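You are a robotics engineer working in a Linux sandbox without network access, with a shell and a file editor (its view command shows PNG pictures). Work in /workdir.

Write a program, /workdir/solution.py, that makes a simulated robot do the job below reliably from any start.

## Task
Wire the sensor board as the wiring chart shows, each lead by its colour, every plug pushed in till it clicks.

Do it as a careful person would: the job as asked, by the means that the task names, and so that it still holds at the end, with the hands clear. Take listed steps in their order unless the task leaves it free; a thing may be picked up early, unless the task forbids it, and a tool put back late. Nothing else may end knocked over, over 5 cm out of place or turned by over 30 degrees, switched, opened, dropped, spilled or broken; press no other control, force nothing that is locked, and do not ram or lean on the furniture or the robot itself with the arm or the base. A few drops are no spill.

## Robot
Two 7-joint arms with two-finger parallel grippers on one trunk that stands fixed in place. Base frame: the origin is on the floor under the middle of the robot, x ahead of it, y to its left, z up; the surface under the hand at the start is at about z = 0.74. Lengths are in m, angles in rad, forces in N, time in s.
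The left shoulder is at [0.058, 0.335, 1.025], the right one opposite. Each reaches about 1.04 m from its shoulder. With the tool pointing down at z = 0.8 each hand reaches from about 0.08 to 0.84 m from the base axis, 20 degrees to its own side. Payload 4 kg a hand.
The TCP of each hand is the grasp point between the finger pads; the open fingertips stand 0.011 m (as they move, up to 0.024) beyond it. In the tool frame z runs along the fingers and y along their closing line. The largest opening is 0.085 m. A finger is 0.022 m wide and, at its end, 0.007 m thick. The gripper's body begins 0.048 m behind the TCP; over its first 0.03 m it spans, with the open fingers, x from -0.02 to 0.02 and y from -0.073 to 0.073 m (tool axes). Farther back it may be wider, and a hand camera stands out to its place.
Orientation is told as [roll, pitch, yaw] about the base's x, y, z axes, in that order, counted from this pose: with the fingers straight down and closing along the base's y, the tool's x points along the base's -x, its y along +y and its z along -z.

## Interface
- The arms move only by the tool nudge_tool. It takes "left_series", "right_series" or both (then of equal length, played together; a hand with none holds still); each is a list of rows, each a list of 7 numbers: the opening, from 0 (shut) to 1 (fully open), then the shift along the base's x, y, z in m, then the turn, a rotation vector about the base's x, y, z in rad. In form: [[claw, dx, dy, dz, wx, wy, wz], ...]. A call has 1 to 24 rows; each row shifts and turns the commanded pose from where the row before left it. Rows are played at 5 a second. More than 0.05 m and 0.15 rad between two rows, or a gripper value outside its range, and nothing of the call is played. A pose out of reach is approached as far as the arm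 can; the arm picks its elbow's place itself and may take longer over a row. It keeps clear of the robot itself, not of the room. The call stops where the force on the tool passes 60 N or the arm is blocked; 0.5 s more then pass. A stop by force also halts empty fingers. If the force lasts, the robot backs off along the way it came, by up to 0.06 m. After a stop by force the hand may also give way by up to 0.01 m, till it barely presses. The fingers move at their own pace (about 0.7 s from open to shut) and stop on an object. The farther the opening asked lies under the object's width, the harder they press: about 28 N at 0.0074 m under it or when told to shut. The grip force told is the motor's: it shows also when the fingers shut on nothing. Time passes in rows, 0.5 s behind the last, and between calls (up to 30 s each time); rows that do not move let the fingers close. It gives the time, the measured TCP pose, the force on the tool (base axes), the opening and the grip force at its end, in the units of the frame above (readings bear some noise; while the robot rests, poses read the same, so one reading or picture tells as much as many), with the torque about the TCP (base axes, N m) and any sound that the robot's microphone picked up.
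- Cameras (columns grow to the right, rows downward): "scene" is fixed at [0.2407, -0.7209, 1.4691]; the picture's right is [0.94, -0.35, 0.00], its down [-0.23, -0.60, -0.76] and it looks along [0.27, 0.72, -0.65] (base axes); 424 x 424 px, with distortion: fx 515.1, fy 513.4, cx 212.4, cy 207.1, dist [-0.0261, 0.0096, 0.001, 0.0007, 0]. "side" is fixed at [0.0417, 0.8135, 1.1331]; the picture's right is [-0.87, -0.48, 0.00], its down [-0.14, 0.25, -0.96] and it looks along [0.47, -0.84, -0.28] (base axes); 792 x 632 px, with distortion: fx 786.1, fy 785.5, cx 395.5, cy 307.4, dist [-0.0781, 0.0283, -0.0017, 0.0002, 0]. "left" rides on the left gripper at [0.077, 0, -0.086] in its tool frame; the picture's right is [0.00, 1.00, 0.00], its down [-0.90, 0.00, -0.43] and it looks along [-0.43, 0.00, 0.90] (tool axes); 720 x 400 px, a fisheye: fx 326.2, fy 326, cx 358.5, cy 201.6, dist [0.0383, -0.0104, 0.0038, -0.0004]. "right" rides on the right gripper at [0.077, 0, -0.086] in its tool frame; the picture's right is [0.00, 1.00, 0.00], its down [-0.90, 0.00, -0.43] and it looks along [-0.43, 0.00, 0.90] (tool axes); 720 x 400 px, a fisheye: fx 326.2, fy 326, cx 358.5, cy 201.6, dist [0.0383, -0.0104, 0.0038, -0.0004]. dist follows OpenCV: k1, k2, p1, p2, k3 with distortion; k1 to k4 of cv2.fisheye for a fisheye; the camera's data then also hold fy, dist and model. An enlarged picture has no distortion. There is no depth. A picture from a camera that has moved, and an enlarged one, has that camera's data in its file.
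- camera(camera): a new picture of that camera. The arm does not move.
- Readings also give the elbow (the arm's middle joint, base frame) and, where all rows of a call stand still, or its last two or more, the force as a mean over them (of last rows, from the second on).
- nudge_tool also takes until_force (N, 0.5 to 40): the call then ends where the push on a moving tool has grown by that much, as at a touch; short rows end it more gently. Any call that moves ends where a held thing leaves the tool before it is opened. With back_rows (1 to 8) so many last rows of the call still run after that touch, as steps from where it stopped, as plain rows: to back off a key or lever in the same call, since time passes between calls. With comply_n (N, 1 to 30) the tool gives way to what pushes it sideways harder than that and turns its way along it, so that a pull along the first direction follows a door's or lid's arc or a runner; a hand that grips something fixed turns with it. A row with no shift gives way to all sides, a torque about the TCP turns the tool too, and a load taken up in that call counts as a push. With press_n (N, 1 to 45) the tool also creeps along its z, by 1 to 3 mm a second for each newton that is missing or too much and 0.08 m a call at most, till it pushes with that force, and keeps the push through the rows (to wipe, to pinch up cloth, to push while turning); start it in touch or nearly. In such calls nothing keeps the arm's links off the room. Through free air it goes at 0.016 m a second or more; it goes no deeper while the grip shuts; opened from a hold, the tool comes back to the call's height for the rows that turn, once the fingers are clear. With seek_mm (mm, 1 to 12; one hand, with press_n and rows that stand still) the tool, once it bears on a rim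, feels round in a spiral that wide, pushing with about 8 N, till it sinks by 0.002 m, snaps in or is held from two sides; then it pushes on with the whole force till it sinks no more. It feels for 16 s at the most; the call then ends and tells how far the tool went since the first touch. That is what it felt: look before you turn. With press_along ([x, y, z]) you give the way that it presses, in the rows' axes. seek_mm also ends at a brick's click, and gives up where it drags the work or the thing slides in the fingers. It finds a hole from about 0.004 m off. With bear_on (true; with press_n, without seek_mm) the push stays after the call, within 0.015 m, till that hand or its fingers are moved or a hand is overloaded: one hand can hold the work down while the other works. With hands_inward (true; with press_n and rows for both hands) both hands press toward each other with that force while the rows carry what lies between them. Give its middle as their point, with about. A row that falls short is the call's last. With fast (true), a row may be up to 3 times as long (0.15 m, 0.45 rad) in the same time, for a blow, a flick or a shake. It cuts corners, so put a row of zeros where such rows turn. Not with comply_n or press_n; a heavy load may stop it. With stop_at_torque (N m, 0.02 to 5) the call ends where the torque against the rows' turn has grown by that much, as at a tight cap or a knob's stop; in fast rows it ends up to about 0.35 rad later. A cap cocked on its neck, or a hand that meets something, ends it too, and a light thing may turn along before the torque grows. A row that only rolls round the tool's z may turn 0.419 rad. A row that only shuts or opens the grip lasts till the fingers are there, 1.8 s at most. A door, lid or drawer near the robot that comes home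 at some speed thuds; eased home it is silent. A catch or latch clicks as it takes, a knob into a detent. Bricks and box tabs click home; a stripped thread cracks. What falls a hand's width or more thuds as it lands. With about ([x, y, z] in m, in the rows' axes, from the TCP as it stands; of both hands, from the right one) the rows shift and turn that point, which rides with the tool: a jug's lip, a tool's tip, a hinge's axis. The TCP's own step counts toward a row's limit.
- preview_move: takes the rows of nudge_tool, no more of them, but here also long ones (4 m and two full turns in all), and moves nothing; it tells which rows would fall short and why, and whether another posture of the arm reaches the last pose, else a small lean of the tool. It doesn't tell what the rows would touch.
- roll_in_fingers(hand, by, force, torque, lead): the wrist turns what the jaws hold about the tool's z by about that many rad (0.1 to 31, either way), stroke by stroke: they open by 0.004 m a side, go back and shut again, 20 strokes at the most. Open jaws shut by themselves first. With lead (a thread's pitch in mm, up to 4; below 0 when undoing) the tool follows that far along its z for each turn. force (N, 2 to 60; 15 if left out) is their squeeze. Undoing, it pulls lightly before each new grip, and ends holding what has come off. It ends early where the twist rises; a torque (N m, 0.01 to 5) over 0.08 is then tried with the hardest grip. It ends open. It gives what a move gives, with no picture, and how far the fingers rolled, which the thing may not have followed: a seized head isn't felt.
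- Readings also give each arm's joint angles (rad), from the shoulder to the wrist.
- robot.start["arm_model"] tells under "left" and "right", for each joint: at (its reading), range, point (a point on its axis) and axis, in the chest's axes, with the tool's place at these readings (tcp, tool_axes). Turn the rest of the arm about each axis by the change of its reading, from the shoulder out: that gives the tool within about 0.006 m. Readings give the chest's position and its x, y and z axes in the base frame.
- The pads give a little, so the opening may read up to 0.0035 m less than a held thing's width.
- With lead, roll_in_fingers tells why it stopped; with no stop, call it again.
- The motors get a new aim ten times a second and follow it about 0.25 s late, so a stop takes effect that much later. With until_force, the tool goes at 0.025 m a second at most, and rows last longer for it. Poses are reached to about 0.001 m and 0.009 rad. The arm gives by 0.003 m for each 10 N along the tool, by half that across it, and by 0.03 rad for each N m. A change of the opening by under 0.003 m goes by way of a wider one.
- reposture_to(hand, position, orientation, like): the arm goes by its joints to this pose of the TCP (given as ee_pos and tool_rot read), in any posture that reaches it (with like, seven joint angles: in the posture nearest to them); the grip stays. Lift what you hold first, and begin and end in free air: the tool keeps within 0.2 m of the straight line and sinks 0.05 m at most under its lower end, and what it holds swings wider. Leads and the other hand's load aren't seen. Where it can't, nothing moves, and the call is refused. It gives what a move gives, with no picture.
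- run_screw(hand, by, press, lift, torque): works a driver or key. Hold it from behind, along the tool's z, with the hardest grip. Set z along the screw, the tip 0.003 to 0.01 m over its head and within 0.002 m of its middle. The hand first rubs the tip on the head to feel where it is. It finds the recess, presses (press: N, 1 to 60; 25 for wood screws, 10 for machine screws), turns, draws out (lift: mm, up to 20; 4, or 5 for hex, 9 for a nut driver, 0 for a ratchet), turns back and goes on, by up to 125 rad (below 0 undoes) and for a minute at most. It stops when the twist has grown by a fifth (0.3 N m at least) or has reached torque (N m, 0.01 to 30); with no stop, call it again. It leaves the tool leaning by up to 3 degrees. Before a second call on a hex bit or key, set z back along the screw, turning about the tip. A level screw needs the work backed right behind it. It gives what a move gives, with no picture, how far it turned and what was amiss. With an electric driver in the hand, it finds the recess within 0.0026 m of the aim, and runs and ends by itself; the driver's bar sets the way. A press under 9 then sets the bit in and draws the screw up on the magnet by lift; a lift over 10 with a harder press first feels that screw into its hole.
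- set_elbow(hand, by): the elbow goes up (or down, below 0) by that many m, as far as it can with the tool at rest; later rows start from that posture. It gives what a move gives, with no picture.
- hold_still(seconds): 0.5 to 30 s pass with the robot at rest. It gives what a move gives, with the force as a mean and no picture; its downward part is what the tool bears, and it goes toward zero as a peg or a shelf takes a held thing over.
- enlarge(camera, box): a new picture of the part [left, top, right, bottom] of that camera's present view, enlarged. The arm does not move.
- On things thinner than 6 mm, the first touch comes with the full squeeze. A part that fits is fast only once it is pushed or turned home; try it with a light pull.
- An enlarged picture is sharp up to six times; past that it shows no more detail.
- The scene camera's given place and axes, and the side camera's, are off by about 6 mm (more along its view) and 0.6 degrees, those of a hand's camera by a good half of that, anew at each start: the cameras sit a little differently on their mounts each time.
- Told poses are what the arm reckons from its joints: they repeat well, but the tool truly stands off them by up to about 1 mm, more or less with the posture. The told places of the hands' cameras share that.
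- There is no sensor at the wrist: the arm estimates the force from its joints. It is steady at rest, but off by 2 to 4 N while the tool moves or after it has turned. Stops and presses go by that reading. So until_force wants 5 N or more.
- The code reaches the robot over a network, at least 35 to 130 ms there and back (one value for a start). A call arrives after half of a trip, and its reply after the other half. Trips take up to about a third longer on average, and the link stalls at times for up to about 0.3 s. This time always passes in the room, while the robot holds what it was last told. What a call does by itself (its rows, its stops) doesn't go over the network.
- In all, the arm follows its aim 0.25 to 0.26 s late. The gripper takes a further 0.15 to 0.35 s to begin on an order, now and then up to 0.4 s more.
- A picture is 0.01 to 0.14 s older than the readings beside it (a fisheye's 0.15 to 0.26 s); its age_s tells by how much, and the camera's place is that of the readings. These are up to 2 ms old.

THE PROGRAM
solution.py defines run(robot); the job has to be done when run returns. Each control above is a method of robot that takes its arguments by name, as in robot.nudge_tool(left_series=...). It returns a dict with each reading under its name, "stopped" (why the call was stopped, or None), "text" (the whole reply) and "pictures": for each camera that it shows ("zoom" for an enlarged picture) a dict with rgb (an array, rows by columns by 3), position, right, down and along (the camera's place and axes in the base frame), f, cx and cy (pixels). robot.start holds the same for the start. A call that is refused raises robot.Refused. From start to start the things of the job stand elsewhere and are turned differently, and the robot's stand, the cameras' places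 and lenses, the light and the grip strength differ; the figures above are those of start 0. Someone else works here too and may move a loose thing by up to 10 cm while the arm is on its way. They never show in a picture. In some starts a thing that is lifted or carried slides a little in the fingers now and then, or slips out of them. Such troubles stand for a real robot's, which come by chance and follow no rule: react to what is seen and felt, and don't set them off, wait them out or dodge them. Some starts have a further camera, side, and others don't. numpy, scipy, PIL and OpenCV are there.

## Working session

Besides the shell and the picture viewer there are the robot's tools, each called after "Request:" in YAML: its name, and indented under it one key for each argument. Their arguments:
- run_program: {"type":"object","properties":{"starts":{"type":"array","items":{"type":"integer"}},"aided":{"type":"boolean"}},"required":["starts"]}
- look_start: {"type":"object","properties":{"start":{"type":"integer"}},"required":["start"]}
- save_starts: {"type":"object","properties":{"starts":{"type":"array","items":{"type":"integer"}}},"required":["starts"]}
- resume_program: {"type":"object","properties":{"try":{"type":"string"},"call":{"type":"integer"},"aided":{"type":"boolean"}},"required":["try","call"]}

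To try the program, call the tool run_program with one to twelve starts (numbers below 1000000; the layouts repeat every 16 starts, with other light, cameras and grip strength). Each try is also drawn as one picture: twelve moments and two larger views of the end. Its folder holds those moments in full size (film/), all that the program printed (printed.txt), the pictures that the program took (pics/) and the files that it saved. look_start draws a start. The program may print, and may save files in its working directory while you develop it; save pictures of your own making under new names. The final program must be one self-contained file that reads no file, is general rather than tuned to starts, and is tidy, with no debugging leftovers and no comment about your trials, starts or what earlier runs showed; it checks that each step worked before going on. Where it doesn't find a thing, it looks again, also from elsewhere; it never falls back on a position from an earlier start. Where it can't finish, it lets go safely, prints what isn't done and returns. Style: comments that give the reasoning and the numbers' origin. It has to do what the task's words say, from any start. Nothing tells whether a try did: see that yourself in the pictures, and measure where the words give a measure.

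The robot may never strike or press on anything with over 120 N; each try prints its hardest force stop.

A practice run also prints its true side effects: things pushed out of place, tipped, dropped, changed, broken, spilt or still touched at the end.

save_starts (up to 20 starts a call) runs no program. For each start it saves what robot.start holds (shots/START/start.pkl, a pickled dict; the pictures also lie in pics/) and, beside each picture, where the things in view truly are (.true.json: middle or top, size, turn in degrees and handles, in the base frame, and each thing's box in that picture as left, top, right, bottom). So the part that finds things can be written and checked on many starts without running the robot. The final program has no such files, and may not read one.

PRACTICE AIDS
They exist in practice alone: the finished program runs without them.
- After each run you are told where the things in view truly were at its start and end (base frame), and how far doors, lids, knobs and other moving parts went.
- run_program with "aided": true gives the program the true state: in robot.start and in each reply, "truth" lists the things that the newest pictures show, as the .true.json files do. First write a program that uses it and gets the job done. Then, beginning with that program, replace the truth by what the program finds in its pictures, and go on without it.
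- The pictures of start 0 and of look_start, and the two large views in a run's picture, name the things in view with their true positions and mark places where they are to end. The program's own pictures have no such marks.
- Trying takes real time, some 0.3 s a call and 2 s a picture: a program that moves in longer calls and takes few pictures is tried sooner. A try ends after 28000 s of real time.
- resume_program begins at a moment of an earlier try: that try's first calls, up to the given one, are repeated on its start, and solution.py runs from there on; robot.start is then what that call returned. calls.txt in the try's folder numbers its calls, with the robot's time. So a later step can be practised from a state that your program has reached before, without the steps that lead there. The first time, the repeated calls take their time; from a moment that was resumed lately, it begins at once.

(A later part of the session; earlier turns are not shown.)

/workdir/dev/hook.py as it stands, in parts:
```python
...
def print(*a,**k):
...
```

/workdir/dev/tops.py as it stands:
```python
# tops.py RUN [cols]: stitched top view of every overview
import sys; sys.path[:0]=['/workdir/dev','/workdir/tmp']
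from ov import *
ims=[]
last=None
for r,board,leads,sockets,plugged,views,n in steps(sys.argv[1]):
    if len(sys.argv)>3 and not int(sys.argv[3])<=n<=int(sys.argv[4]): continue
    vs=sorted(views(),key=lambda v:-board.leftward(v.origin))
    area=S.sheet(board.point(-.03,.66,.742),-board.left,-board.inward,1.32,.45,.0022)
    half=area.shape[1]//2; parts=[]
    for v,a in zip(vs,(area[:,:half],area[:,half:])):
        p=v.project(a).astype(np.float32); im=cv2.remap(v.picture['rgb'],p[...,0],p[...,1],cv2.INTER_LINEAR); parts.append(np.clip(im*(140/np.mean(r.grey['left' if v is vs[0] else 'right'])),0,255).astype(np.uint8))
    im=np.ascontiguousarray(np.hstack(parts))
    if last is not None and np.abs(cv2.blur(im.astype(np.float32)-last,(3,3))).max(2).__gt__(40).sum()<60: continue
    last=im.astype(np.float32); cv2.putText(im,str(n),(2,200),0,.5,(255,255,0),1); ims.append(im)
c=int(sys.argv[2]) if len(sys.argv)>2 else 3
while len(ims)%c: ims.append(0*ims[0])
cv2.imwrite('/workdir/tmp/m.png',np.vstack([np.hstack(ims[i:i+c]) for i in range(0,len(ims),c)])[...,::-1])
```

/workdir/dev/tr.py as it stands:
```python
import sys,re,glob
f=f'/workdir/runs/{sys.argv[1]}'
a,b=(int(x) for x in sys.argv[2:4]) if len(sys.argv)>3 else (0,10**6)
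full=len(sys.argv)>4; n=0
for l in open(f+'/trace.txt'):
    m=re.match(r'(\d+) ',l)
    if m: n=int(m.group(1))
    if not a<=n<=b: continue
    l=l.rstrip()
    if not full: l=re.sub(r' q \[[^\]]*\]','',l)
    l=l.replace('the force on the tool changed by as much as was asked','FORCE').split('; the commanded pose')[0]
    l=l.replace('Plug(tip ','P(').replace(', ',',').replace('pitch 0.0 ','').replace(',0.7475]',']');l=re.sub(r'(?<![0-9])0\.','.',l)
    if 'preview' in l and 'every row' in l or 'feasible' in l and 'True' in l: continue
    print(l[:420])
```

View /workdir/tmp/m.png

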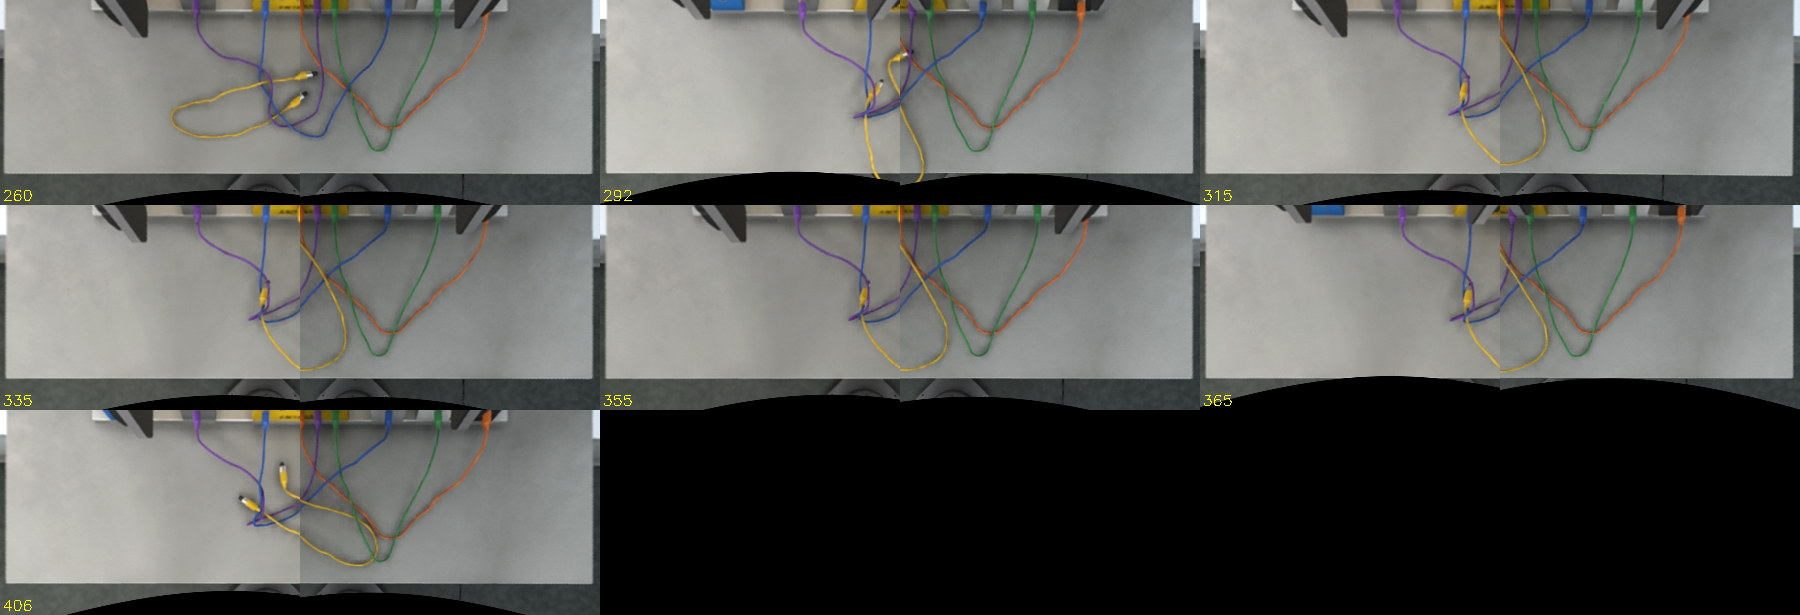

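Request:
run_program:
  starts: [158,159,160,161,162,163,164,165,166,167,168,169]

```text
start 158: the program ran to its end; ended at 757 s after 391 calls; force stops 0; side effects: none; picture: runs/030_start158/film.png
truly, at the start (base frame, m): yellow lead middle [0.39, 0.115, 0.744]; yellow plug middle [0.39, -0.055, 0.747], turned 8.0 degrees; yellow plug middle [0.432, -0.051, 0.748], turned 8.0 degrees; purple lead middle [0.298, -0.303, 0.742]; purple plug middle [0.374, -0.15, 0.747], turned -34.0 degrees; purple plug middle [0.409, -0.173, 0.747], turned -34.0 degrees; blue lead middle [0.557, 0.211, 0.743]; blue plug middle [0.538, 0.05, 0.747], turned -15.0 degrees; blue plug middle [0.579, 0.039, 0.747], turned -14.0 degrees; green lead middle [0.352, 0.239, 0.743]; green plug middle [0.319, 0.072, 0.747], turned 176.0 degrees; green plug middle [0.361, 0.069, 0.748], turned -166.0 degrees; orange lead middle [0.576, -0.381, 0.743]; orange plug middle [0.541, -0.214, 0.747], turned -175.0 degrees; orange plug middle [0.583, -0.211, 0.747], turned -176.0 degrees
truly, at the end (base frame, m): yellow lead middle [0.454, 0.145, 0.768]; yellow plug middle [0.593, 0.325, 0.79], turned -87.0 degrees; yellow plug middle [0.593, -0.033, 0.79], turned -75.0 degrees; purple lead middle [0.439, 0.035, 0.764]; purple plug middle [0.593, 0.17, 0.79], turned -87.0 degrees; purple plug middle [0.593, -0.101, 0.79], turned -89.0 degrees; blue lead middle [0.441, -0.114, 0.763]; blue plug middle [0.593, -0.24, 0.789], turned 94.0 degrees; blue plug middle [0.593, 0.035, 0.79], turned 90.0 degrees; green lead middle [0.432, -0.237, 0.762]; green plug middle [0.593, -0.335, 0.79], turned 94.0 degrees; green plug middle [0.593, -0.135, 0.79], turned -109.0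 degrees; orange lead middle [0.455, -0.25, 0.761]; orange plug middle [0.593, -0.067, 0.79], turned 81.0 degrees; orange plug middle [0.593, -0.43, 0.79], turned 50.0 degrees
4p 4d 1d 1p 5p 5d 6d 6p [194R] [204P] 3~72 3p 3d All leads are plugged in.
real s 1168

start 159: the program did not end by itself; ended at 76 s after 29 calls; force stops 0; side effects: the physics blew up; sensor orange lead is still touched; sensor orange lead a does not stay where it was left; pressed on the robot itself with the arm or base; picture: runs/030_start159/film.png
truly, at the start (base frame, m): yellow lead middle [0.513, 0.122, 0.743]; yellow plug middle [0.46, -0.04, 0.747], turned 169.0 degrees; yellow plug middle [0.502, -0.048, 0.747], turned 169.0 degrees; purple lead middle [0.404, -0.343, 0.743]; purple plug middle [0.373, -0.175, 0.747], turned -177.0 degrees; purple plug middle [0.415, -0.172, 0.747], turned -177.0 degrees; blue lead middle [0.671, 0.147, 0.789]; blue plug middle [0.578, 0.04, 0.747], turned -30.0 degrees; blue plug middle [0.613, 0.02, 0.747], turned -30.0 degrees; green lead middle [0.363, 0.184, 0.743]; green plug middle [0.345, 0.014, 0.747], turned -179.0 degrees; green plug middle [0.387, 0.015, 0.747], turned -179.0 degrees; orange lead middle [0.611, -0.289, 0.743]; orange plug middle [0.585, -0.12, 0.747], turned -178.0 degrees; orange plug middle [0.627, -0.119, 0.747], turned -179.0 degrees
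[29 right hand was  in row 1: simulation cannot go on; comman]

start 160: the program ran to its end; ended at 859 s after 433 calls; force stops 0; side effects: none; picture: runs/030_start160/film.png
truly, at the start (base frame, m): yellow lead middle [0.434, 0.34, 0.743]; yellow plug middle [0.363, 0.18, 0.748], turned -178.0 degrees; yellow plug middle [0.412, 0.175, 0.748], turned -160.0 degrees; purple lead middle [0.323, -0.176, 0.743]; purple plug middle [0.269, -0.014, 0.747], turned -169.0 degrees; purple plug middle [0.31, -0.005, 0.747], turned -169.0 degrees; blue lead middle [0.386, 0.241, 0.745]; blue plug middle [0.414, 0.064, 0.747], turned 12.0 degrees; blue plug middle [0.447, 0.095, 0.747], turned 4.0 degrees; green lead middle [0.305, 0.252, 0.743]; green plug middle [0.275, 0.084, 0.747], turned 177.0 degrees; green plug middle [0.317, 0.082, 0.747], turned 177.0 degrees; orange lead middle [0.464, -0.233, 0.743]; orange plug middle [0.382, -0.083, 0.747], turned -159.0 degrees; orange plug middle [0.421, -0.067, 0.747], turned -159.0 degrees
truly, at the end (base frame, m): yellow lead middle [0.404, 0.183, 0.771]; yellow plug middle [0.543, 0.017, 0.79], turned -94.0 degrees; yellow plug middle [0.543, 0.375, 0.789], turned 88.0 degrees; purple lead middle [0.404, 0.074, 0.758]; purple plug middle [0.543, -0.051, 0.79], turned 82.0 degrees; purple plug middle [0.543, 0.22, 0.789], turned 79.0 degrees; blue lead middle [0.414, -0.013, 0.769]; blue plug middle [0.543, 0.085, 0.79], turned -92.0 degrees; blue plug middle [0.543, -0.19, 0.79], turned -131.0 degrees; green lead middle [0.382, -0.184, 0.76]; green plug middle [0.543, -0.285, 0.789], turned 106.0 degrees; green plug middle [0.543, -0.085, 0.789], turned -120.0 degrees; orange lead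 middle [0.405, -0.196, 0.762]; orange plug middle [0.543, -0.017, 0.789], turned 52.0 degrees; orange plug middle [0.543, -0.38, 0.789], turned 90.0 degrees
4p 4d 6d [91P] [101R] [111P] [125relay] 6d 6p 5d 5p 1p [224R] [241caught] 1~218 1d 3p 3d All leads are plugged in.
real s 1330

start 161: the program ran to its end; ended at 896 s after 473 calls; force stops 0; side effects: none; picture: runs/030_start161/film.png
truly, at the start (base frame, m): yellow lead middle [0.577, 0.103, 0.743]; yellow plug middle [0.507, -0.053, 0.747], turned 163.0 degrees; yellow plug middle [0.547, -0.065, 0.747], turned 162.0 degrees; purple lead middle [0.558, -0.441, 0.745]; purple plug middle [0.456, -0.3, 0.748], turned -144.0 degrees; purple plug middle [0.496, -0.286, 0.748], turned 2.0 degrees; blue lead middle [0.701, 0.127, 0.781]; blue plug middle [0.607, 0.008, 0.747], turned -30.0 degrees; blue plug middle [0.643, -0.013, 0.747], turned -31.0 degrees; green lead middle [0.38, 0.162, 0.741]; green plug middle [0.416, -0.006, 0.747], turned -160.0 degrees; green plug middle [0.455, 0.008, 0.747], turned -160.0 degrees; orange lead middle [0.559, -0.355, 0.744]; orange plug middle [0.615, -0.192, 0.747], turned -29.0 degrees; orange plug middle [0.653, -0.216, 0.747], turned -17.0 degrees; wiring chart middle [0.922, -0.07, 0.903], turned -92.0 degrees
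truly, at the end (base frame, m): yellow lead middle [0.555, 0.096, 0.759]; yellow plug middle [0.693, -0.083, 0.789], turned 105.0 degrees; yellow plug middle [0.693, 0.275, 0.789], turned -106.0 degrees; purple lead middle [0.54, -0.013, 0.761]; purple plug middle [0.693, -0.151, 0.79], turned -111.0 degrees; purple plug middle [0.693, 0.12, 0.789], turned -95.0 degrees; blue lead middle [0.656, -0.111, 0.783]; blue plug middle [0.692, -0.015, 0.79], turned 86.0 degrees; blue plug middle [0.693, -0.29, 0.79], turned -90.0 degrees; green lead middle [0.546, -0.286, 0.759]; green plug middle [0.693, -0.185, 0.79], turned -92.0 degrees; green plug middle [0.693, -0.385, 0.79], turned -130.0 degrees; orange lead middle [0.554, -0.298, 0.764]; orange plug middle [0.693, -0.117, 0.79], turned -85.0 degrees; orange plug middle [0.693, -0.48, 0.79], turned -86.0 degrees
6p 6d 3p 3d 1p 1d [152R] 5~242 5d 5~75 5p [241R] [251R] 4~73 4p 4d [343D] [365D] All leads are plugged in.
real s 1428

start 162: the program ran to its end; ended at 928 s after 487 calls; force stops 0; side effects: none; picture: runs/030_start162/film.png
truly, at the start (base frame, m): yellow lead middle [0.524, 0.252, 0.743]; yellow plug middle [0.494, 0.082, 0.747], turned -6.0 degrees; yellow plug middle [0.534, 0.085, 0.747], turned -180.0 degrees; purple lead middle [0.498, -0.312, 0.744]; purple plug middle [0.457, -0.153, 0.747], turned -7.0 degrees; purple plug middle [0.526, -0.133, 0.748], turned -172.0 degrees; blue lead middle [0.616, 0.27, 0.743]; blue plug middle [0.582, 0.108, 0.747], turned -12.0 degrees; blue plug middle [0.623, 0.096, 0.747], turned 2.0 degrees; green lead middle [0.4, 0.348, 0.743]; green plug middle [0.445, 0.183, 0.747], turned -157.0 degrees; green plug middle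 [0.484, 0.199, 0.747], turned -157.0 degrees; orange lead middle [0.546, -0.202, 0.743]; orange plug middle [0.583, -0.035, 0.747], turned 161.0 degrees; orange plug middle [0.622, -0.048, 0.747], turned 144.0 degrees
truly, at the end (base frame, m): yellow lead middle [0.556, 0.195, 0.758]; yellow plug middle [0.693, 0.017, 0.789], turned 126.0 degrees; yellow plug middle [0.693, 0.375, 0.789], turned -101.0 degrees; purple lead middle [0.539, 0.089, 0.761]; purple plug middle [0.693, 0.221, 0.789], turned 84.0 degrees; purple plug middle [0.693, -0.051, 0.789], turned 78.0 degrees; blue lead middle [0.544, -0.065, 0.765]; blue plug middle [0.693, -0.19, 0.789], turned 99.0 degrees; blue plug middle [0.693, 0.085, 0.79], turned 87.0 degrees; green lead middle [0.534, -0.189, 0.766]; green plug middle [0.693, -0.085, 0.789], turned -98.0 degrees; green plug middle [0.693, -0.285, 0.789], turned 85.0 degrees; orange lead middle [0.553, -0.193, 0.77]; orange plug middle [0.693, -0.016, 0.789], turned -85.0 degrees; orange plug middle [0.693, -0.38, 0.789], turned 89.0 degrees
3p 3d 1d 1p 6p 6d 5d [175W] [187R] [205slip] 5~303 5p [254R] [264R] [274R] [284R] [298W] 4~68 4p 4d All leads are plugged in.
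real s 1532

start 163: the program ran to its end; ended at 1751 s after 972 calls; force stops 0; side effects: sensor yellow lead b on the floor; picture: runs/030_start163/film.png
truly, at the start (base frame, m): yellow lead middle [0.376, 0.188, 0.747]; yellow plug middle [0.41, 0.023, 0.747], turned -159.0 degrees; yellow plug middle [0.449, 0.038, 0.747], turned -159.0 degrees; purple lead middle [0.371, -0.318, 0.744]; purple plug middle [0.353, -0.147, 0.747], turned 0.0 degrees; purple plug middle [0.394, -0.151, 0.747], turned -179.0 degrees; blue lead middle [0.432, 0.286, 0.745]; blue plug middle [0.517, 0.14, 0.747], turned -138.0 degrees; blue plug middle [0.556, 0.167, 0.747], turned -146.0 degrees; green lead middle [0.42, 0.327, 0.743]; green plug middle [0.316, 0.192, 0.747], turned 151.0 degrees; green plug middle [0.351, 0.171, 0.747], turned 153.0 degrees; orange lead middle [0.466, -0.225, 0.744]; orange plug middle [0.532, -0.071, 0.747], turned 159.0 degrees; orange plug middle [0.571, -0.087, 0.747], turned 150.0 degrees; wiring chart middle [0.795, -0.019, 0.903], turned -90.0 degrees
truly, at the end (base frame, m): yellow lead middle [0.346, 0.169, 0.013]; yellow plug middle [0.177, 0.118, 0.054], turned -100.0 degrees; yellow plug middle [0.217, 0.11, 0.008], turned -55.0 degrees; purple lead middle [0.463, 0.11, 0.767]; purple plug middle [0.593, 0.22, 0.791], turned -85.0 degrees; purple plug middle [0.593, -0.051, 0.79], turned -86.0 degrees; blue lead middle [0.469, -0.053, 0.758]; blue plug middle [0.593, 0.085, 0.79], turned 94.0 degrees; blue plug middle [0.593, -0.19, 0.789], turned 151.0 degrees; green lead middle [0.464, -0.164, 0.769]; green plug middle [0.593, -0.085, 0.791], turned -80.0 degrees; green plug middle [0.593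, -0.286, 0.789], turned 99.0 degrees; orange lead middle [0.456, -0.196, 0.758]; orange plug middle [0.593, -0.017, 0.79], turned 87.0 degrees; orange plug middle [0.593, -0.38, 0.79], turned 60.0 degrees
4p [46P] [60relay] 4p 4d 1d 1p 3p 3~139 lead 3: has come out of port 3.
5d 5p 6~-3 6d 6p [294R] [304R] [314R] [324R] [335R] [345R] [355R] [366R] [376R] [386R] [397R] [407R] [417R] [427R] [437R] [448R] [459R] [469R] [480R] [490R] [500R] [510R] [520R] [530R] [540R] [550R] [560R] [570R] [580R] [590R] [601R] [611R] [621R] [631R] [641R] [651R] [662R] [672R] [682R] [692R] [702R] [712R] [722R] [733R] [743R] [753R] [764R] [774R] [785R] [795R] [805R] [816R] [827R] [838R] [848R] [858R] [868R] [878R] [888R] [898R] [908R] [919R] [929R] [939R] [949R] [959R] [969R] Not done: port 3, the device for port 3.
real s 2585

start 164: the program ran to its end; ended at 886 s after 449 calls; force stops 0; side effects: none; picture: runs/030_start164/film.png
truly, at the start (base frame, m): yellow lead middle [0.467, 0.256, 0.743]; yellow plug middle [0.405, 0.089, 0.747], turned 162.0 degrees; yellow plug middle [0.449, 0.096, 0.747], turned 165.0 degrees; purple lead middle [0.405, -0.24, 0.743]; purple plug middle [0.346, -0.08, 0.747], turned -167.0 degrees; purple plug middle [0.387, -0.071, 0.747], turned -168.0 degrees; blue lead middle [0.533, 0.373, 0.744]; blue plug middle [0.535, 0.215, 0.748], turned 15.0 degrees; blue plug middle [0.564, 0.197, 0.747], turned 3.0 degrees; green lead middle [0.368, 0.33, 0.743]; green plug middle [0.314, 0.169, 0.747], turned 168.0 degrees; green plug middle [0.355, 0.16, 0.747], turned 168.0 degrees; orange lead middle [0.536, -0.202, 0.743]; orange plug middle [0.518, -0.033, 0.747], turned 179.0 degrees; orange plug middle [0.56, -0.033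, 0.747], turned 178.0 degrees; wiring chart middle [0.837, 0.104, 0.903], turned -82.0 degrees
truly, at the end (base frame, m): yellow lead middle [0.455, 0.245, 0.759]; yellow plug middle [0.593, 0.067, 0.789], turned -139.0 degrees; yellow plug middle [0.593, 0.425, 0.789], turned -123.0 degrees; purple lead middle [0.44, 0.143, 0.76]; purple plug middle [0.593, 0.27, 0.789], turned 84.0 degrees; purple plug middle [0.593, 0.0, 0.79], turned 87.0 degrees; blue lead middle [0.457, 0.002, 0.766]; blue plug middle [0.593, 0.135, 0.79], turned -91.0 degrees; blue plug middle [0.593, -0.14, 0.789], turned -152.0 degrees; green lead middle [0.443, -0.139, 0.766]; green plug middle [0.593, -0.035, 0.789], turned -108.0 degrees; green plug middle [0.593, -0.235, 0.789], turned 92.0 degrees; orange lead middle [0.457, -0.145, 0.775]; orange plug middle [0.593, 0.033, 0.789], turned 35.0 degrees; orange plug middle [0.593, -0.33, 0.789], turned 93.0 degrees
4p 4d 6p 6d 1~383 1d 1p [168R] [178R] [188R] 3~-3 3p 3d 5~160 [279R] 5d 5p All leads are plugged in.
real s 1345

start 165: the program ran to its end; ended at 744 s after 396 calls; force stops 0; side effects: none; picture: runs/030_start165/film.png
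truly, at the start (base frame, m): yellow lead middle [0.459, 0.175, 0.747]; yellow plug middle [0.5, 0.013, 0.747], turned -158.0 degrees; yellow plug middle [0.539, 0.029, 0.747], turned -158.0 degrees; purple lead middle [0.414, -0.296, 0.743]; purple plug middle [0.443, -0.128, 0.747], turned 163.0 degrees; purple plug middle [0.483, -0.14, 0.747], turned 162.0 degrees; blue lead middle [0.576, 0.261, 0.744]; blue plug middle [0.621, 0.098, 0.747], turned -160.0 degrees; blue plug middle [0.66, 0.112, 0.747], turned -157.0 degrees; green lead middle [0.489, 0.283, 0.744]; green plug middle [0.417, 0.128, 0.747], turned 162.0 degrees; green plug middle [0.458, 0.115, 0.747], turned 162.0 degrees; orange lead middle [0.647, -0.288, 0.743]; orange plug middle [0.608, -0.121, 0.747], turned -174.0 degrees; orange plug middle [0.65, -0.117, 0.747], turned -175.0 degrees
truly, at the end (base frame, m): yellow lead middle [0.553, 0.18, 0.765]; yellow plug middle [0.693, 0.017, 0.789], turned -98.0 degrees; yellow plug middle [0.693, 0.375, 0.79], turned 90.0 degrees; purple lead middle [0.54, 0.083, 0.761]; purple plug middle [0.693, 0.22, 0.789], turned 86.0 degrees; purple plug middle [0.693, -0.051, 0.79], turned 86.0 degrees; blue lead middle [0.561, -0.055, 0.76]; blue plug middle [0.693, 0.085, 0.79], turned -96.0 degrees; blue plug middle [0.693, -0.19, 0.79], turned 96.0 degrees; green lead middle [0.555, -0.2, 0.773]; green plug middle [0.693, -0.085, 0.789], turned 80.0 degrees; green plug middle [0.693, -0.285, 0.79], turned -81.0 degrees; orange lead middle [0.575, -0.215, 0.765]; orange plug middle [0.693, -0.38, 0.789], turned -93.0 degrees; orange plug middle [0.693, -0.017, 0.79], turned 75.0 degrees
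[29slip] 4p 4d 1d 1p 3p 3d 5d 5p [208R] 6~217 6p 6d All leads are plugged in.
real s 1067

start 166: the program ran to its end; ended at 781 s after 403 calls; force stops 0; side effects: none; picture: runs/030_start166/film.png
truly, at the start (base frame, m): yellow lead middle [0.389, 0.197, 0.743]; yellow plug middle [0.417, 0.029, 0.747], turned -164.0 degrees; yellow plug middle [0.458, 0.041, 0.747], turned -164.0 degrees; purple lead middle [0.429, -0.225, 0.743]; purple plug middle [0.351, -0.073, 0.747], turned -160.0 degrees; purple plug middle [0.391, -0.059, 0.747], turned -161.0 degrees; blue lead middle [0.552, 0.292, 0.743]; blue plug middle [0.518, 0.133, 0.747], turned -21.0 degrees; blue plug middle [0.557, 0.118, 0.747], turned -20.0 degrees; green lead middle [0.256, 0.315, 0.721]; green plug middle [0.302, 0.154, 0.747], turned -152.0 degrees; green plug middle [0.339, 0.175, 0.747], turned -151.0 degrees; orange lead middle [0.559, -0.226, 0.743]; orange plug middle [0.513, -0.065, 0.747], turned -168.0 degrees; orange plug middle [0.554, -0.056, 0.747], turned -168.0 degrees
truly, at the end (base frame, m): yellow lead middle [0.454, 0.193, 0.765]; yellow plug middle [0.593, 0.017, 0.79], turned -94.0 degrees; yellow plug middle [0.593, 0.375, 0.79], turned -115.0 degrees; purple lead middle [0.439, 0.085, 0.765]; purple plug middle [0.593, 0.22, 0.79], turned 86.0 degrees; purple plug middle [0.593, -0.051, 0.791], turned 100.0 degrees; blue lead middle [0.459, -0.097, 0.77]; blue plug middle [0.593, -0.19, 0.79], turned 96.0 degrees; blue plug middle [0.593, 0.085, 0.789], turned 89.0 degrees; green lead middle [0.436, -0.162, 0.767]; green plug middle [0.593, -0.285, 0.79], turned -90.0 degrees; green plug middle [0.593, -0.085, 0.79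], turned -90.0 degrees; orange lead middle [0.453, -0.185, 0.765]; orange plug middle [0.593, -0.017, 0.79], turned 81.0 degrees; orange plug middle [0.593, -0.38, 0.79], turned 90.0 degrees
4p [45P] 4d 6p [101relay] 6p 6d 1d 1p 5d [210MB] 5p 3p 3d All leads are plugged in.
real s 1273

start 167: the program ran to its end; ended at 717 s after 377 calls; force stops 0; side effects: none; picture: runs/030_start167/film.png
truly, at the start (base frame, m): yellow lead middle [0.376, 0.292, 0.743]; yellow plug middle [0.403, 0.125, 0.747], turned -164.0 degrees; yellow plug middle [0.444, 0.134, 0.747], turned -164.0 degrees; purple lead middle [0.444, -0.13, 0.743]; purple plug middle [0.361, 0.021, 0.747], turned -160.0 degrees; purple plug middle [0.401, 0.034, 0.747], turned -158.0 degrees; blue lead middle [0.53, 0.282, 0.743]; blue plug middle [0.501, 0.114, 0.747], turned -3.0 degrees; blue plug middle [0.543, 0.111, 0.747], turned -2.0 degrees; green lead middle [0.29, 0.417, 0.743]; green plug middle [0.31, 0.235, 0.747], turned -170.0 degrees; green plug middle [0.347, 0.276, 0.748], turned -179.0 degrees; orange lead middle [0.432, -0.266, 0.745]; orange plug middle [0.501, -0.11, 0.748], turned 157.0 degrees; orange plug middle [0.527, -0.126, 0.748], turned -43.0 degrees; wiring chart middle [0.83, 0.04, 0.903], turned -98.0 degrees
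truly, at the end (base frame, m): yellow lead middle [0.455, 0.245, 0.761]; yellow plug middle [0.593, 0.067, 0.79], turned 109.0 degrees; yellow plug middle [0.593, 0.425, 0.79], turned -126.0 degrees; purple lead middle [0.457, 0.135, 0.764]; purple plug middle [0.593, -0.001, 0.79], turned 72.0 degrees; purple plug middle [0.593, 0.27, 0.79], turned 82.0 degrees; blue lead middle [0.441, -0.001, 0.761]; blue plug middle [0.593, -0.14, 0.79], turned -107.0 degrees; blue plug middle [0.593, 0.135, 0.79], turned 90.0 degrees; green lead middle [0.435, -0.129, 0.769]; green plug middle [0.593, -0.035, 0.79], turned -90.0 degrees; green plug middle [0.593, -0.235, 0.789], turned -115.0 degrees; orange lead middle [0.457, -0.149, 0.758]; orange plug middle [0.593, 0.033, 0.79], turned 81.0 degrees; orange plug middle [0.593, -0.33, 0.789], turned -59.0 degrees
4p 4d 1d 1p [105R] 6d 6~-3 6p 3p 3d 5p 5d All leads are plugged in.
real s 1078

start 168: the program ran to its end; ended at 1630 s after 838 calls; force stops 0; side effects: none; picture: runs/030_start168/film.png
truly, at the start (base frame, m): yellow lead middle [0.588, 0.217, 0.745]; yellow plug middle [0.518, 0.063, 0.747], turned -21.0 degrees; yellow plug middle [0.564, 0.048, 0.747], turned -12.0 degrees; purple lead middle [0.387, -0.323, 0.742]; purple plug middle [0.43, -0.157, 0.747], turned -22.0 degrees; purple plug middle [0.469, -0.173, 0.747], turned -22.0 degrees; blue lead middle [0.57, 0.224, 0.745]; blue plug middle [0.641, 0.073, 0.747], turned -161.0 degrees; blue plug middle [0.673, 0.089, 0.747], turned -146.0 degrees; green lead middle [0.526, 0.266, 0.747]; green plug middle [0.401, 0.154, 0.748], turned 128.0 degrees; green plug middle [0.439, 0.125, 0.747], turned 154.0 degrees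; orange lead middle [0.667, -0.313, 0.743]; orange plug middle [0.622, -0.163, 0.747], turned -148.0 degrees; orange plug middle [0.657, -0.14, 0.747], turned -149.0 degrees
truly, at the end (base frame, m): yellow lead middle [0.569, 0.159, 0.765]; yellow plug middle [0.693, 0.325, 0.789], turned 95.0 degrees; yellow plug middle [0.693, -0.033, 0.789], turned 103.0 degrees; purple lead middle [0.54, 0.029, 0.772]; purple plug middle [0.693, 0.17, 0.789], turned -85.0 degrees; purple plug middle [0.693, -0.101, 0.79], turned -89.0 degrees; blue lead middle [0.542, -0.1, 0.761]; blue plug middle [0.693, 0.035, 0.789], turned -41.0 degrees; blue plug middle [0.693, -0.24, 0.789], turned 31.0 degrees; green lead middle [0.545, -0.202, 0.773]; green plug middle [0.693, -0.135, 0.79], turned -83.0 degrees; green plug middle [0.693, -0.335, 0.789], turned 89.0 degrees; orange lead middle [0.556, -0.233, 0.768]; orange plug middle [0.693, -0.067, 0.789], turned 69.0 degrees; orange plug middle [0.693, -0.43, 0.789], turned 94.0 degrees
4p 4d 6p [93relay] 6p [112R] 6~472 [148W] [164W] 6~297 6d [214R] [224R] 5~78 [253R] [263R] 1~139 [292R] [302R] [312R] [322R] [332R] 1p 1d 3p [403W] 3~239 [434R] [444R] [458relay] 3p 3d [496P] [506R] [516R] [530W] 5~84 [560R] [570R] [581P] [592R] 5~69 [621R] [631R] [641R] [651R] 5~-3 5p 5d All leads are plugged in.
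real s 2675

start 169: the program ran to its end; ended at 894 s after 479 calls; force stops 0; side effects: none; picture: runs/030_start169/film.png
truly, at the start (base frame, m): yellow lead middle [0.501, 0.23, 0.743]; yellow plug middle [0.414, 0.083, 0.747], turned 156.0 degrees; yellow plug middle [0.452, 0.066, 0.747], turned 156.0 degrees; purple lead middle [0.35, -0.167, 0.743]; purple plug middle [0.37, 0.003, 0.747], turned 166.0 degrees; purple plug middle [0.411, -0.007, 0.747], turned 165.0 degrees; blue lead middle [0.56, 0.244, 0.744]; blue plug middle [0.505, 0.086, 0.747], turned -18.0 degrees; blue plug middle [0.545, 0.073, 0.747], turned -18.0 degrees; green lead middle [0.336, 0.284, 0.743]; green plug middle [0.321, 0.114, 0.747], turned -178.0 degrees; green plug middle [0.363, 0.116, 0.747], turned -178.0 degrees; orange lead middle [0.456, -0.346, 0.743]; orange plug middle [0.502, -0.181, 0.747], turned 157.0 degrees; orange plug middle [0.541, -0.198, 0.747], turned 156.0 degrees
truly, at the end (base frame, m): yellow lead middle [0.469, 0.199, 0.773]; yellow plug middle [0.593, 0.375, 0.79], turned -87.0 degrees; yellow plug middle [0.593, 0.017, 0.789], turned 99.0 degrees; purple lead middle [0.456, 0.083, 0.764]; purple plug middle [0.593, -0.051, 0.789], turned 54.0 degrees; purple plug middle [0.593, 0.22, 0.789], turned -32.0 degrees; blue lead middle [0.439, -0.066, 0.761]; blue plug middle [0.593, -0.19, 0.789], turned 101.0 degrees; blue plug middle [0.593, 0.085, 0.79], turned 91.0 degrees; green lead middle [0.433, -0.187, 0.759]; green plug middle [0.593, -0.285, 0.789], turned -101.0 degrees; green plug middle [0.593, -0.085, 0.789], turned -167.0 degrees; orange lead middle [0.488, -0.196, 0.769]; orange plug middle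 [0.593, -0.017, 0.789], turned 71.0 degrees; orange plug middle [0.594, -0.38, 0.79], turned 91.0 degrees
4p 4d 6p 6d 1d 1p 3p [176caught] 3~116 [189R] [206caught] 3~173 [226caught] 3~90 [239R] [249R] [263relay] 3p 3d 5~-3 5p 5d All leads are plugged in.
real s 1435
```

```bash
cd /workdir; python3 dev/tr.py 030_start159 16 30 full | cut -c1-420; tail -5 runs/030_start159/calls.txt | cut -c1-300; python3 dev/tr.py 030_start163 135 185 | cut -c1-200
```

```text
16 nudge l t48 [.4176,.0582,1.0646] [.0,.0,-.01] F [1.4,1.1,-1.1] op .0853 q [-.0,.7,-1.3,1.4,-2.5,-1.6,-1.2]
17 camera l
18 nudge r t50 [.4163,-.2604,1.0639] [.0,.0,.0] F [-1.6,.4,-.6] op .0853 q [-.8,.4,-1.4,1.6,-2.7,-1.5,-.7]
19 camera r
   > table 1: 78/144/-120 43/123/-120 | 3: 157/59/-102 199/66/-102 | 4: 73/-28/90 33/-24/90 | 5: 245/-77/96 287/-80/96 | 6: 315/119/-90 273/121/-90
   > extr 1 78 .0 130/281
   > extr 1 43 .0 130/281
   > extr 3 157 .0 130/351
   > extr 3 199 .0 130/351
   > extr 4 73 .0 130/-326
   > extr 4 33 .0 130/-326
   > extr 5 245 .0 190/-379
   > extr 5 287 .0 190/-379
   > extr 6 315 .0 190/419
   > extr 6 273 .0 190/419
## plug_in [right,lead 4,P([.5862,-.0966] yaw 90 sc .98),port 4,[[.5292,-.4276,.74],[.5289,-.6016],False]]
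20 nudge l t58 [.3211,.5594,1.1006] [-.0,.0,-.0] F [1.2,.5,-.7] op .0853 q [-1.7,.8,-1.9,1.6,-2.4,-1.8,-.2]
22 nudge r t62 [.5866,-.1348,.8212] [-.0,-.23,1.57] F [-2.9,-1.5,4.1] op .0359 q [-.3,1.2,-1.4,1.4,-2.0,-1.2,.6]
23 enlarge r
   > fit_lying_plug  = P([.5851,-.0935] yaw 92 sc 1.00)
   > clutter 1 ooo
24 nudge r t64 [.5865,-.1347,.8215] [-.0,-.23,1.57] F [-3.1,-1.4,3.6] op .0221 q [-.3,1.2,-1.4,1.4,-2.0,-1.2,.6]
25 nudge r t65 [.5862,-.132,.7888] [.0,-.23,1.59] F [-2.6,-1.5,4.3] op .0221 q [-.3,1.3,-1.3,1.4,-2.0,-1.2,.6]
26 nudge r t67 [.5864,-.1318,.7664] [.01,-.23,1.59] F [-.4,.6,.9] op .0221 q [-.3,1.3,-1.3,1.5,-2.0,-1.2,.6]
## squeeze [right,lead 4,H([.586,-.128] yaw 92 s .034)]
27 nudge r t68 [.5864,-.1318,.7664] [.0,-.23,1.6] F [-.7,.1,.5] op .0148 q [-.3,1.3,-1.3,1.5,-2.0,-1.2,.6]
28 nudge r t74 [.5453,-.35,1.0385] [-.01,-.64,-.03] F [.5,3.3,-3.1] op .0148 q [-1.2,.4,-1.5,2.0,-2.1,-.7,-.9]
29 nudge r t76 [-.5145,1.7149,1.1084] [2.5,.62,1.2] F [-705933233.0,-596002425.7,707086506.5] op .0848 q [-28.5,-12.3,-6.9,-23.4,27.1,23.4,-1.9] the right upper arm leant on something,up to 12905 N stopped in row 1: the simulation cannot go on
PRINT Setback: the right hand was stopped in row 1: the simulation cannot go on
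## recover []
25 65.2 s nudge_tool
26 66.8 s nudge_tool
27 68.2 s nudge_tool
28 73.7 s nudge_tool
29 76.1 s nudge_tool
135 camera l
136 nudge r t309 [.3662,-.1602,1.0638] [-.0,.0,.01] F [.1,-.5,.9] op .0851
137 camera r
   > table 3: 201/27/-72 159/41/-72 | 5: 287/-179/102 120/-277/30 | 6: 257/180/-114 292/201/-120
   > extr 3 201 .0 190/311
   > extr 3 159 .5 159/41
   > extr 5 287 .0 190/-459
   > extr 5 120 .5 130/-277
   > extr 6 257 8.0 None
   > extr 6 292 2.5 130/447
## plug_in [left,lead 3,P([.4176,-.0042] yaw -72 sc 1.00),port 3,[[.4162,.3109,.74],[.4749,.5003],True]]
138 nudge r t314 [.3198,-.5602,1.0996] [.01,-.0,.0] F [-.1,.2,1.9] op .0851
140 nudge l t318 [.4058,.0319,.8224] [-.0,-.23,-1.26] F [.6,-.1,.5] op .0365
141 enlarge l
   > fit_lying_plug  = P([.4156,-.002] yaw -72 sc 1.00)
   > clutter 1 ooo
142 nudge l t320 [.4059,.0319,.8226] [-.0,-.23,-1.26] F [1.1,-.1,.6] op .0216
143 nudge l t321 [.4031,.0348,.7886] [-.0,-.23,-1.25] F [4.1,-.2,.4] op .0216
144 nudge l t322 [.4044,.0345,.7667] [-.0,-.23,-1.25] F [-2.1,-.9,-.9] op .0216
## squeeze [left,lead 3,H([.405,.03] yaw -72 s .034)]
145 nudge l t324 [.4044,.0345,.7666] [-.0,-.23,-1.25] F [-1.9,-.7,-.7] op .0147
146 nudge l t329 [.4164,.3105,1.2081] [.0,-.88,-.07] F [-2.0,-.7,-2.2] op .0147
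147 nudge l t332 [.4226,.3291,1.4503] [.01,-1.24,-.02] F [-4.0,-2.5,-.7] op .0147
148 nudge l t339 [.4745,.501,1.45] [-.0,-1.23,.38] F [-.3,.5,-1.4] op .0147
149 nudge l t345 [.4933,.0678,.9805] [.0,-.48,-.17] F [1.2,.7,.1] op .0147
150 nudge l t347 [.5095,.0186,.8227] [.0,-.23,.01] F [1.6,1.6,-.4] op .0147
151 enlarge l
   > fit_held_plug  = P([.5495,.0195,.8039] yaw 1 pitch .4 sc 1.00)
   > sockets [(.2,-.4,.85)]
152 nudge l t350 [.5635,.0183,.8088] [-.0,-.23,.01] F [.3,1.8,-.1] op .0147
153 nudge l t352 [.5812,.0172,.8088] [.0,-.22,.0] F [-.7,.3,-2.5] op .0147 heard: snap stopped in row 9 (left hand): FORCE
PRINT lead 3: clicked into port 3.
154 nudge l t354 [.5819,.0172,.8095] [-.0,-.22,.01] F [-.4,.5,-1.9] op .0216
155 nudge l t354 [.5725,.018,.8483] [-.0,-.22,.01] F [1.1,1.2,-1.4] op .0216
156 nudge l t356 [.5535,.0166,.939] [-.0,-.22,.01] F [.4,.1,-1.3] op .0365
157 nudge l t358 [.3645,.1595,1.0628] [.0,-.0,.01] F [2.5,.5,-2.3] op .0851
158 camera l
159 nudge r t361 [.3666,-.1599,1.0643] [.0,.0,.0] F [.2,-1.4,1.4] op .0851
160 camera r
   > table 3: 12/3/-132 | 5: 287/-181/96 120/-277/30 | 6: 292/200/-120 258/185/-108
   > extr 5 287 .0 190/-459
   > extr 5 120 .5 130/-277
   > extr 6 292 .0 130/450
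   > extr 6 258 .0 130/450
## shift [lead 3,P([.5746,-.0201] yaw -132 sc .72)]
161 nudge r t367 [.3205,-.5605,1.0998] [.0,.0,.0] F [.4,-.7,1.1] op .0851
163 nudge l t370 [.5324,.0078,.8191] [.0,.01,-.1] F [1.6,-.3,-.3] op .036
164 enlarge l
   > clutter 1 ooooooo
165 nudge l t372 [.5323,.0079,.8191] [.0,.01,-.1] F [2.1,-.2,-.2] op .0141
166 nudge l t373 [.5335,.0211,.7858] [.0,-.0,-.04] F [2.3,1.7,.5] op .0141
167 nudge l t374 [.5339,.0207,.7641] [.0,-.0,-.04] F [-2.4,-.7,1.9] op .0141
## squeeze [left,lead 3,H([.533,.021] yaw -2 s .139),0]
168 nudge l t376 [.534,.0205,.7637] [.0,-.0,-.04] F [-2.2,-1.5,1.2] op .0024
## lay_down [left,lead 3,H([.533,.021] yaw -2 s .139),[.5746,-.0201]]
170 nudge l t376 [.5323,.0216,.7663] [.0,-.0,-.03] F [2.2,-1.9,-.9] op .0024
171 nudge l t392 [.4305,.2392,.7831] [.0,-.0,-.04] F [2.1,-.4,.7] op .0024 heard: pop
172 nudge l t394 [.4303,.2397,.7646] [.0,-.0,-.04] F [-.7,1.2,.0] op .0024
173 nudge l t395 [.4303,.2398,.7646] [.0,-.0,-.04] F [-.6,1.0,.2] op .0203
174 nudge l t396 [.4305,.24,.8049] [.0,-.0,-.04] F [-1.4,1.0,-2.1] op .0203
175 nudge l t398 [.41,.2392,.8943] [-.0,.0,-.04] F [.0,-.6,-1.4] op .0365
PRINT lead 3: shifted by a hold 139 mm from its tip.
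## check_seated []
176 nudge l t400 [.5239,-.0001,.913] [.0,-.42,.01] F [-1.3,.6,-.6] op .0851 heard: thud
177 enlarge l
   > sockets []
   > shows_plugged  = True
178 enlarge l
   > sockets [(.6,-.3,.93)]
   > shows_plugged  = False
PRINT lead 3: has come out of port 3.
179 enlarge l
   > sockets []
   > shows_plugged  = True
180 nudge l t404 [.3199,.5604,1.1009] [-.01,-.0,.0] F [1.0,.9,-1.1] op .0851
181 nudge r t407 [.5247,-.2901,.9127] [-.0,-.42,.02] F [-.2,-.4,.9] op .0851
182 enlarge r
   > sockets []
   > shows_plugged  = True
183 enlarge r
   > sockets []
   > shows_plugged  = True
184 nudge r t410 [.3673,-.1613,1.0645] [.0,.0,.0] F [-.5,-.6,1.3] op .0851
185 camera r
```

View /workdir/runs/030_start159/film.png

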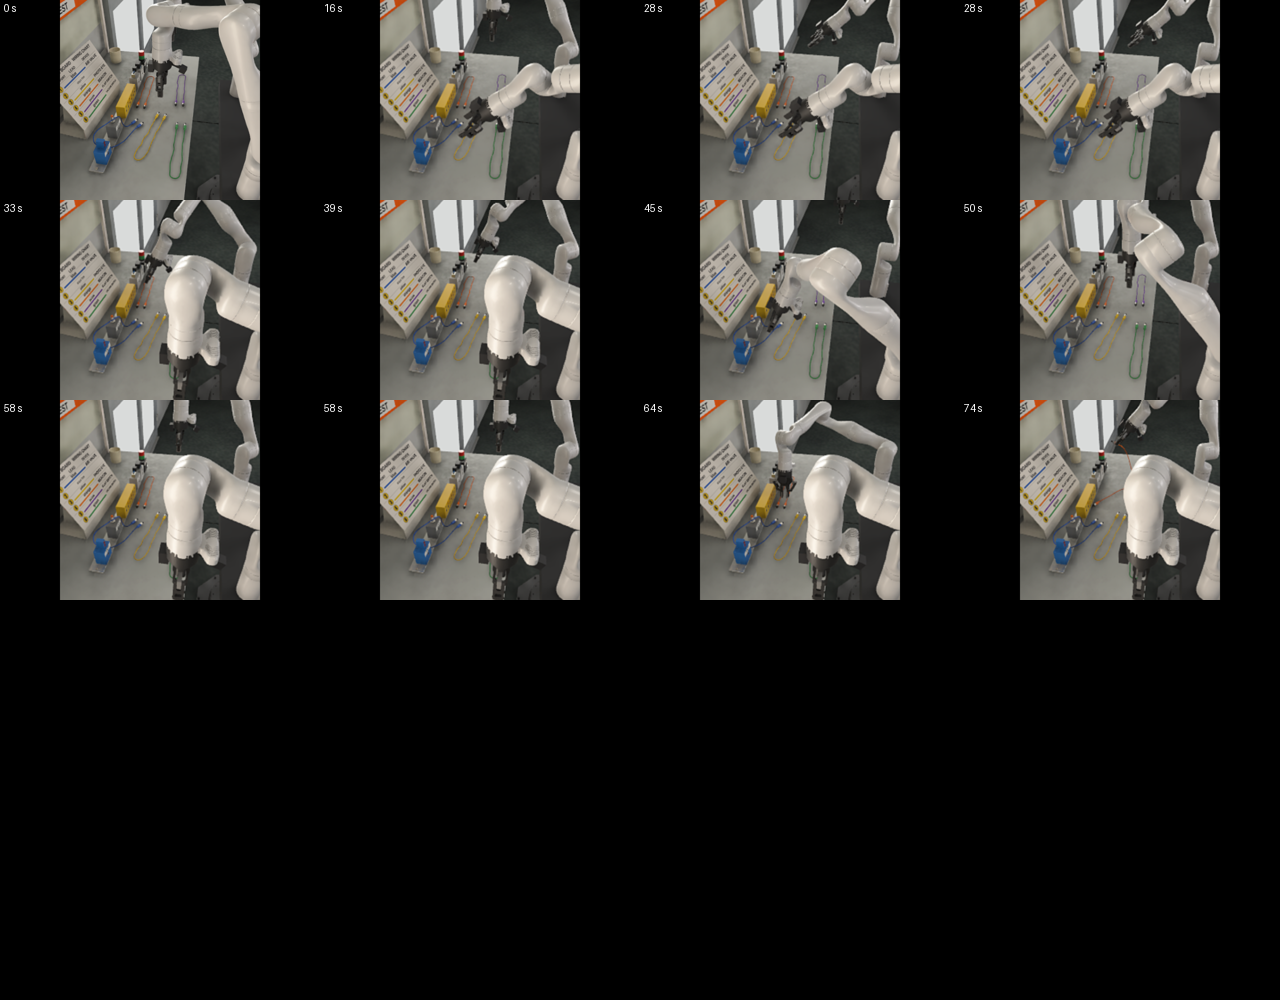

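```bash
cd /workdir; ls runs/030_start159/film/ ; python3 dev/tops.py 030_start163 2 130 200; cp tmp/m.png tmp/m2.png; python3 - <<'EOF'
import cv2,glob
f=sorted(glob.glob('/workdir/runs/030_start159/film/*.png'))[-1]; im=cv2.imread(f); print(f,im.shape)
cv2.imwrite('/workdir/tmp/m.png',cv2.resize(im,None,fx=1.5,fy=1.5,interpolation=cv2.INTER_CUBIC))
EOF
```

```text
00_0s.png
01_16s.png
02_28s.png
03_28s.png
04_33s.png
05_39s.png
06_45s.png
07_50s.png
08_58s.png
09_58s.png
10_64s.png
11_74s.png
/workdir/runs/030_start159/film/11_74s.png (400, 640, 3)
```

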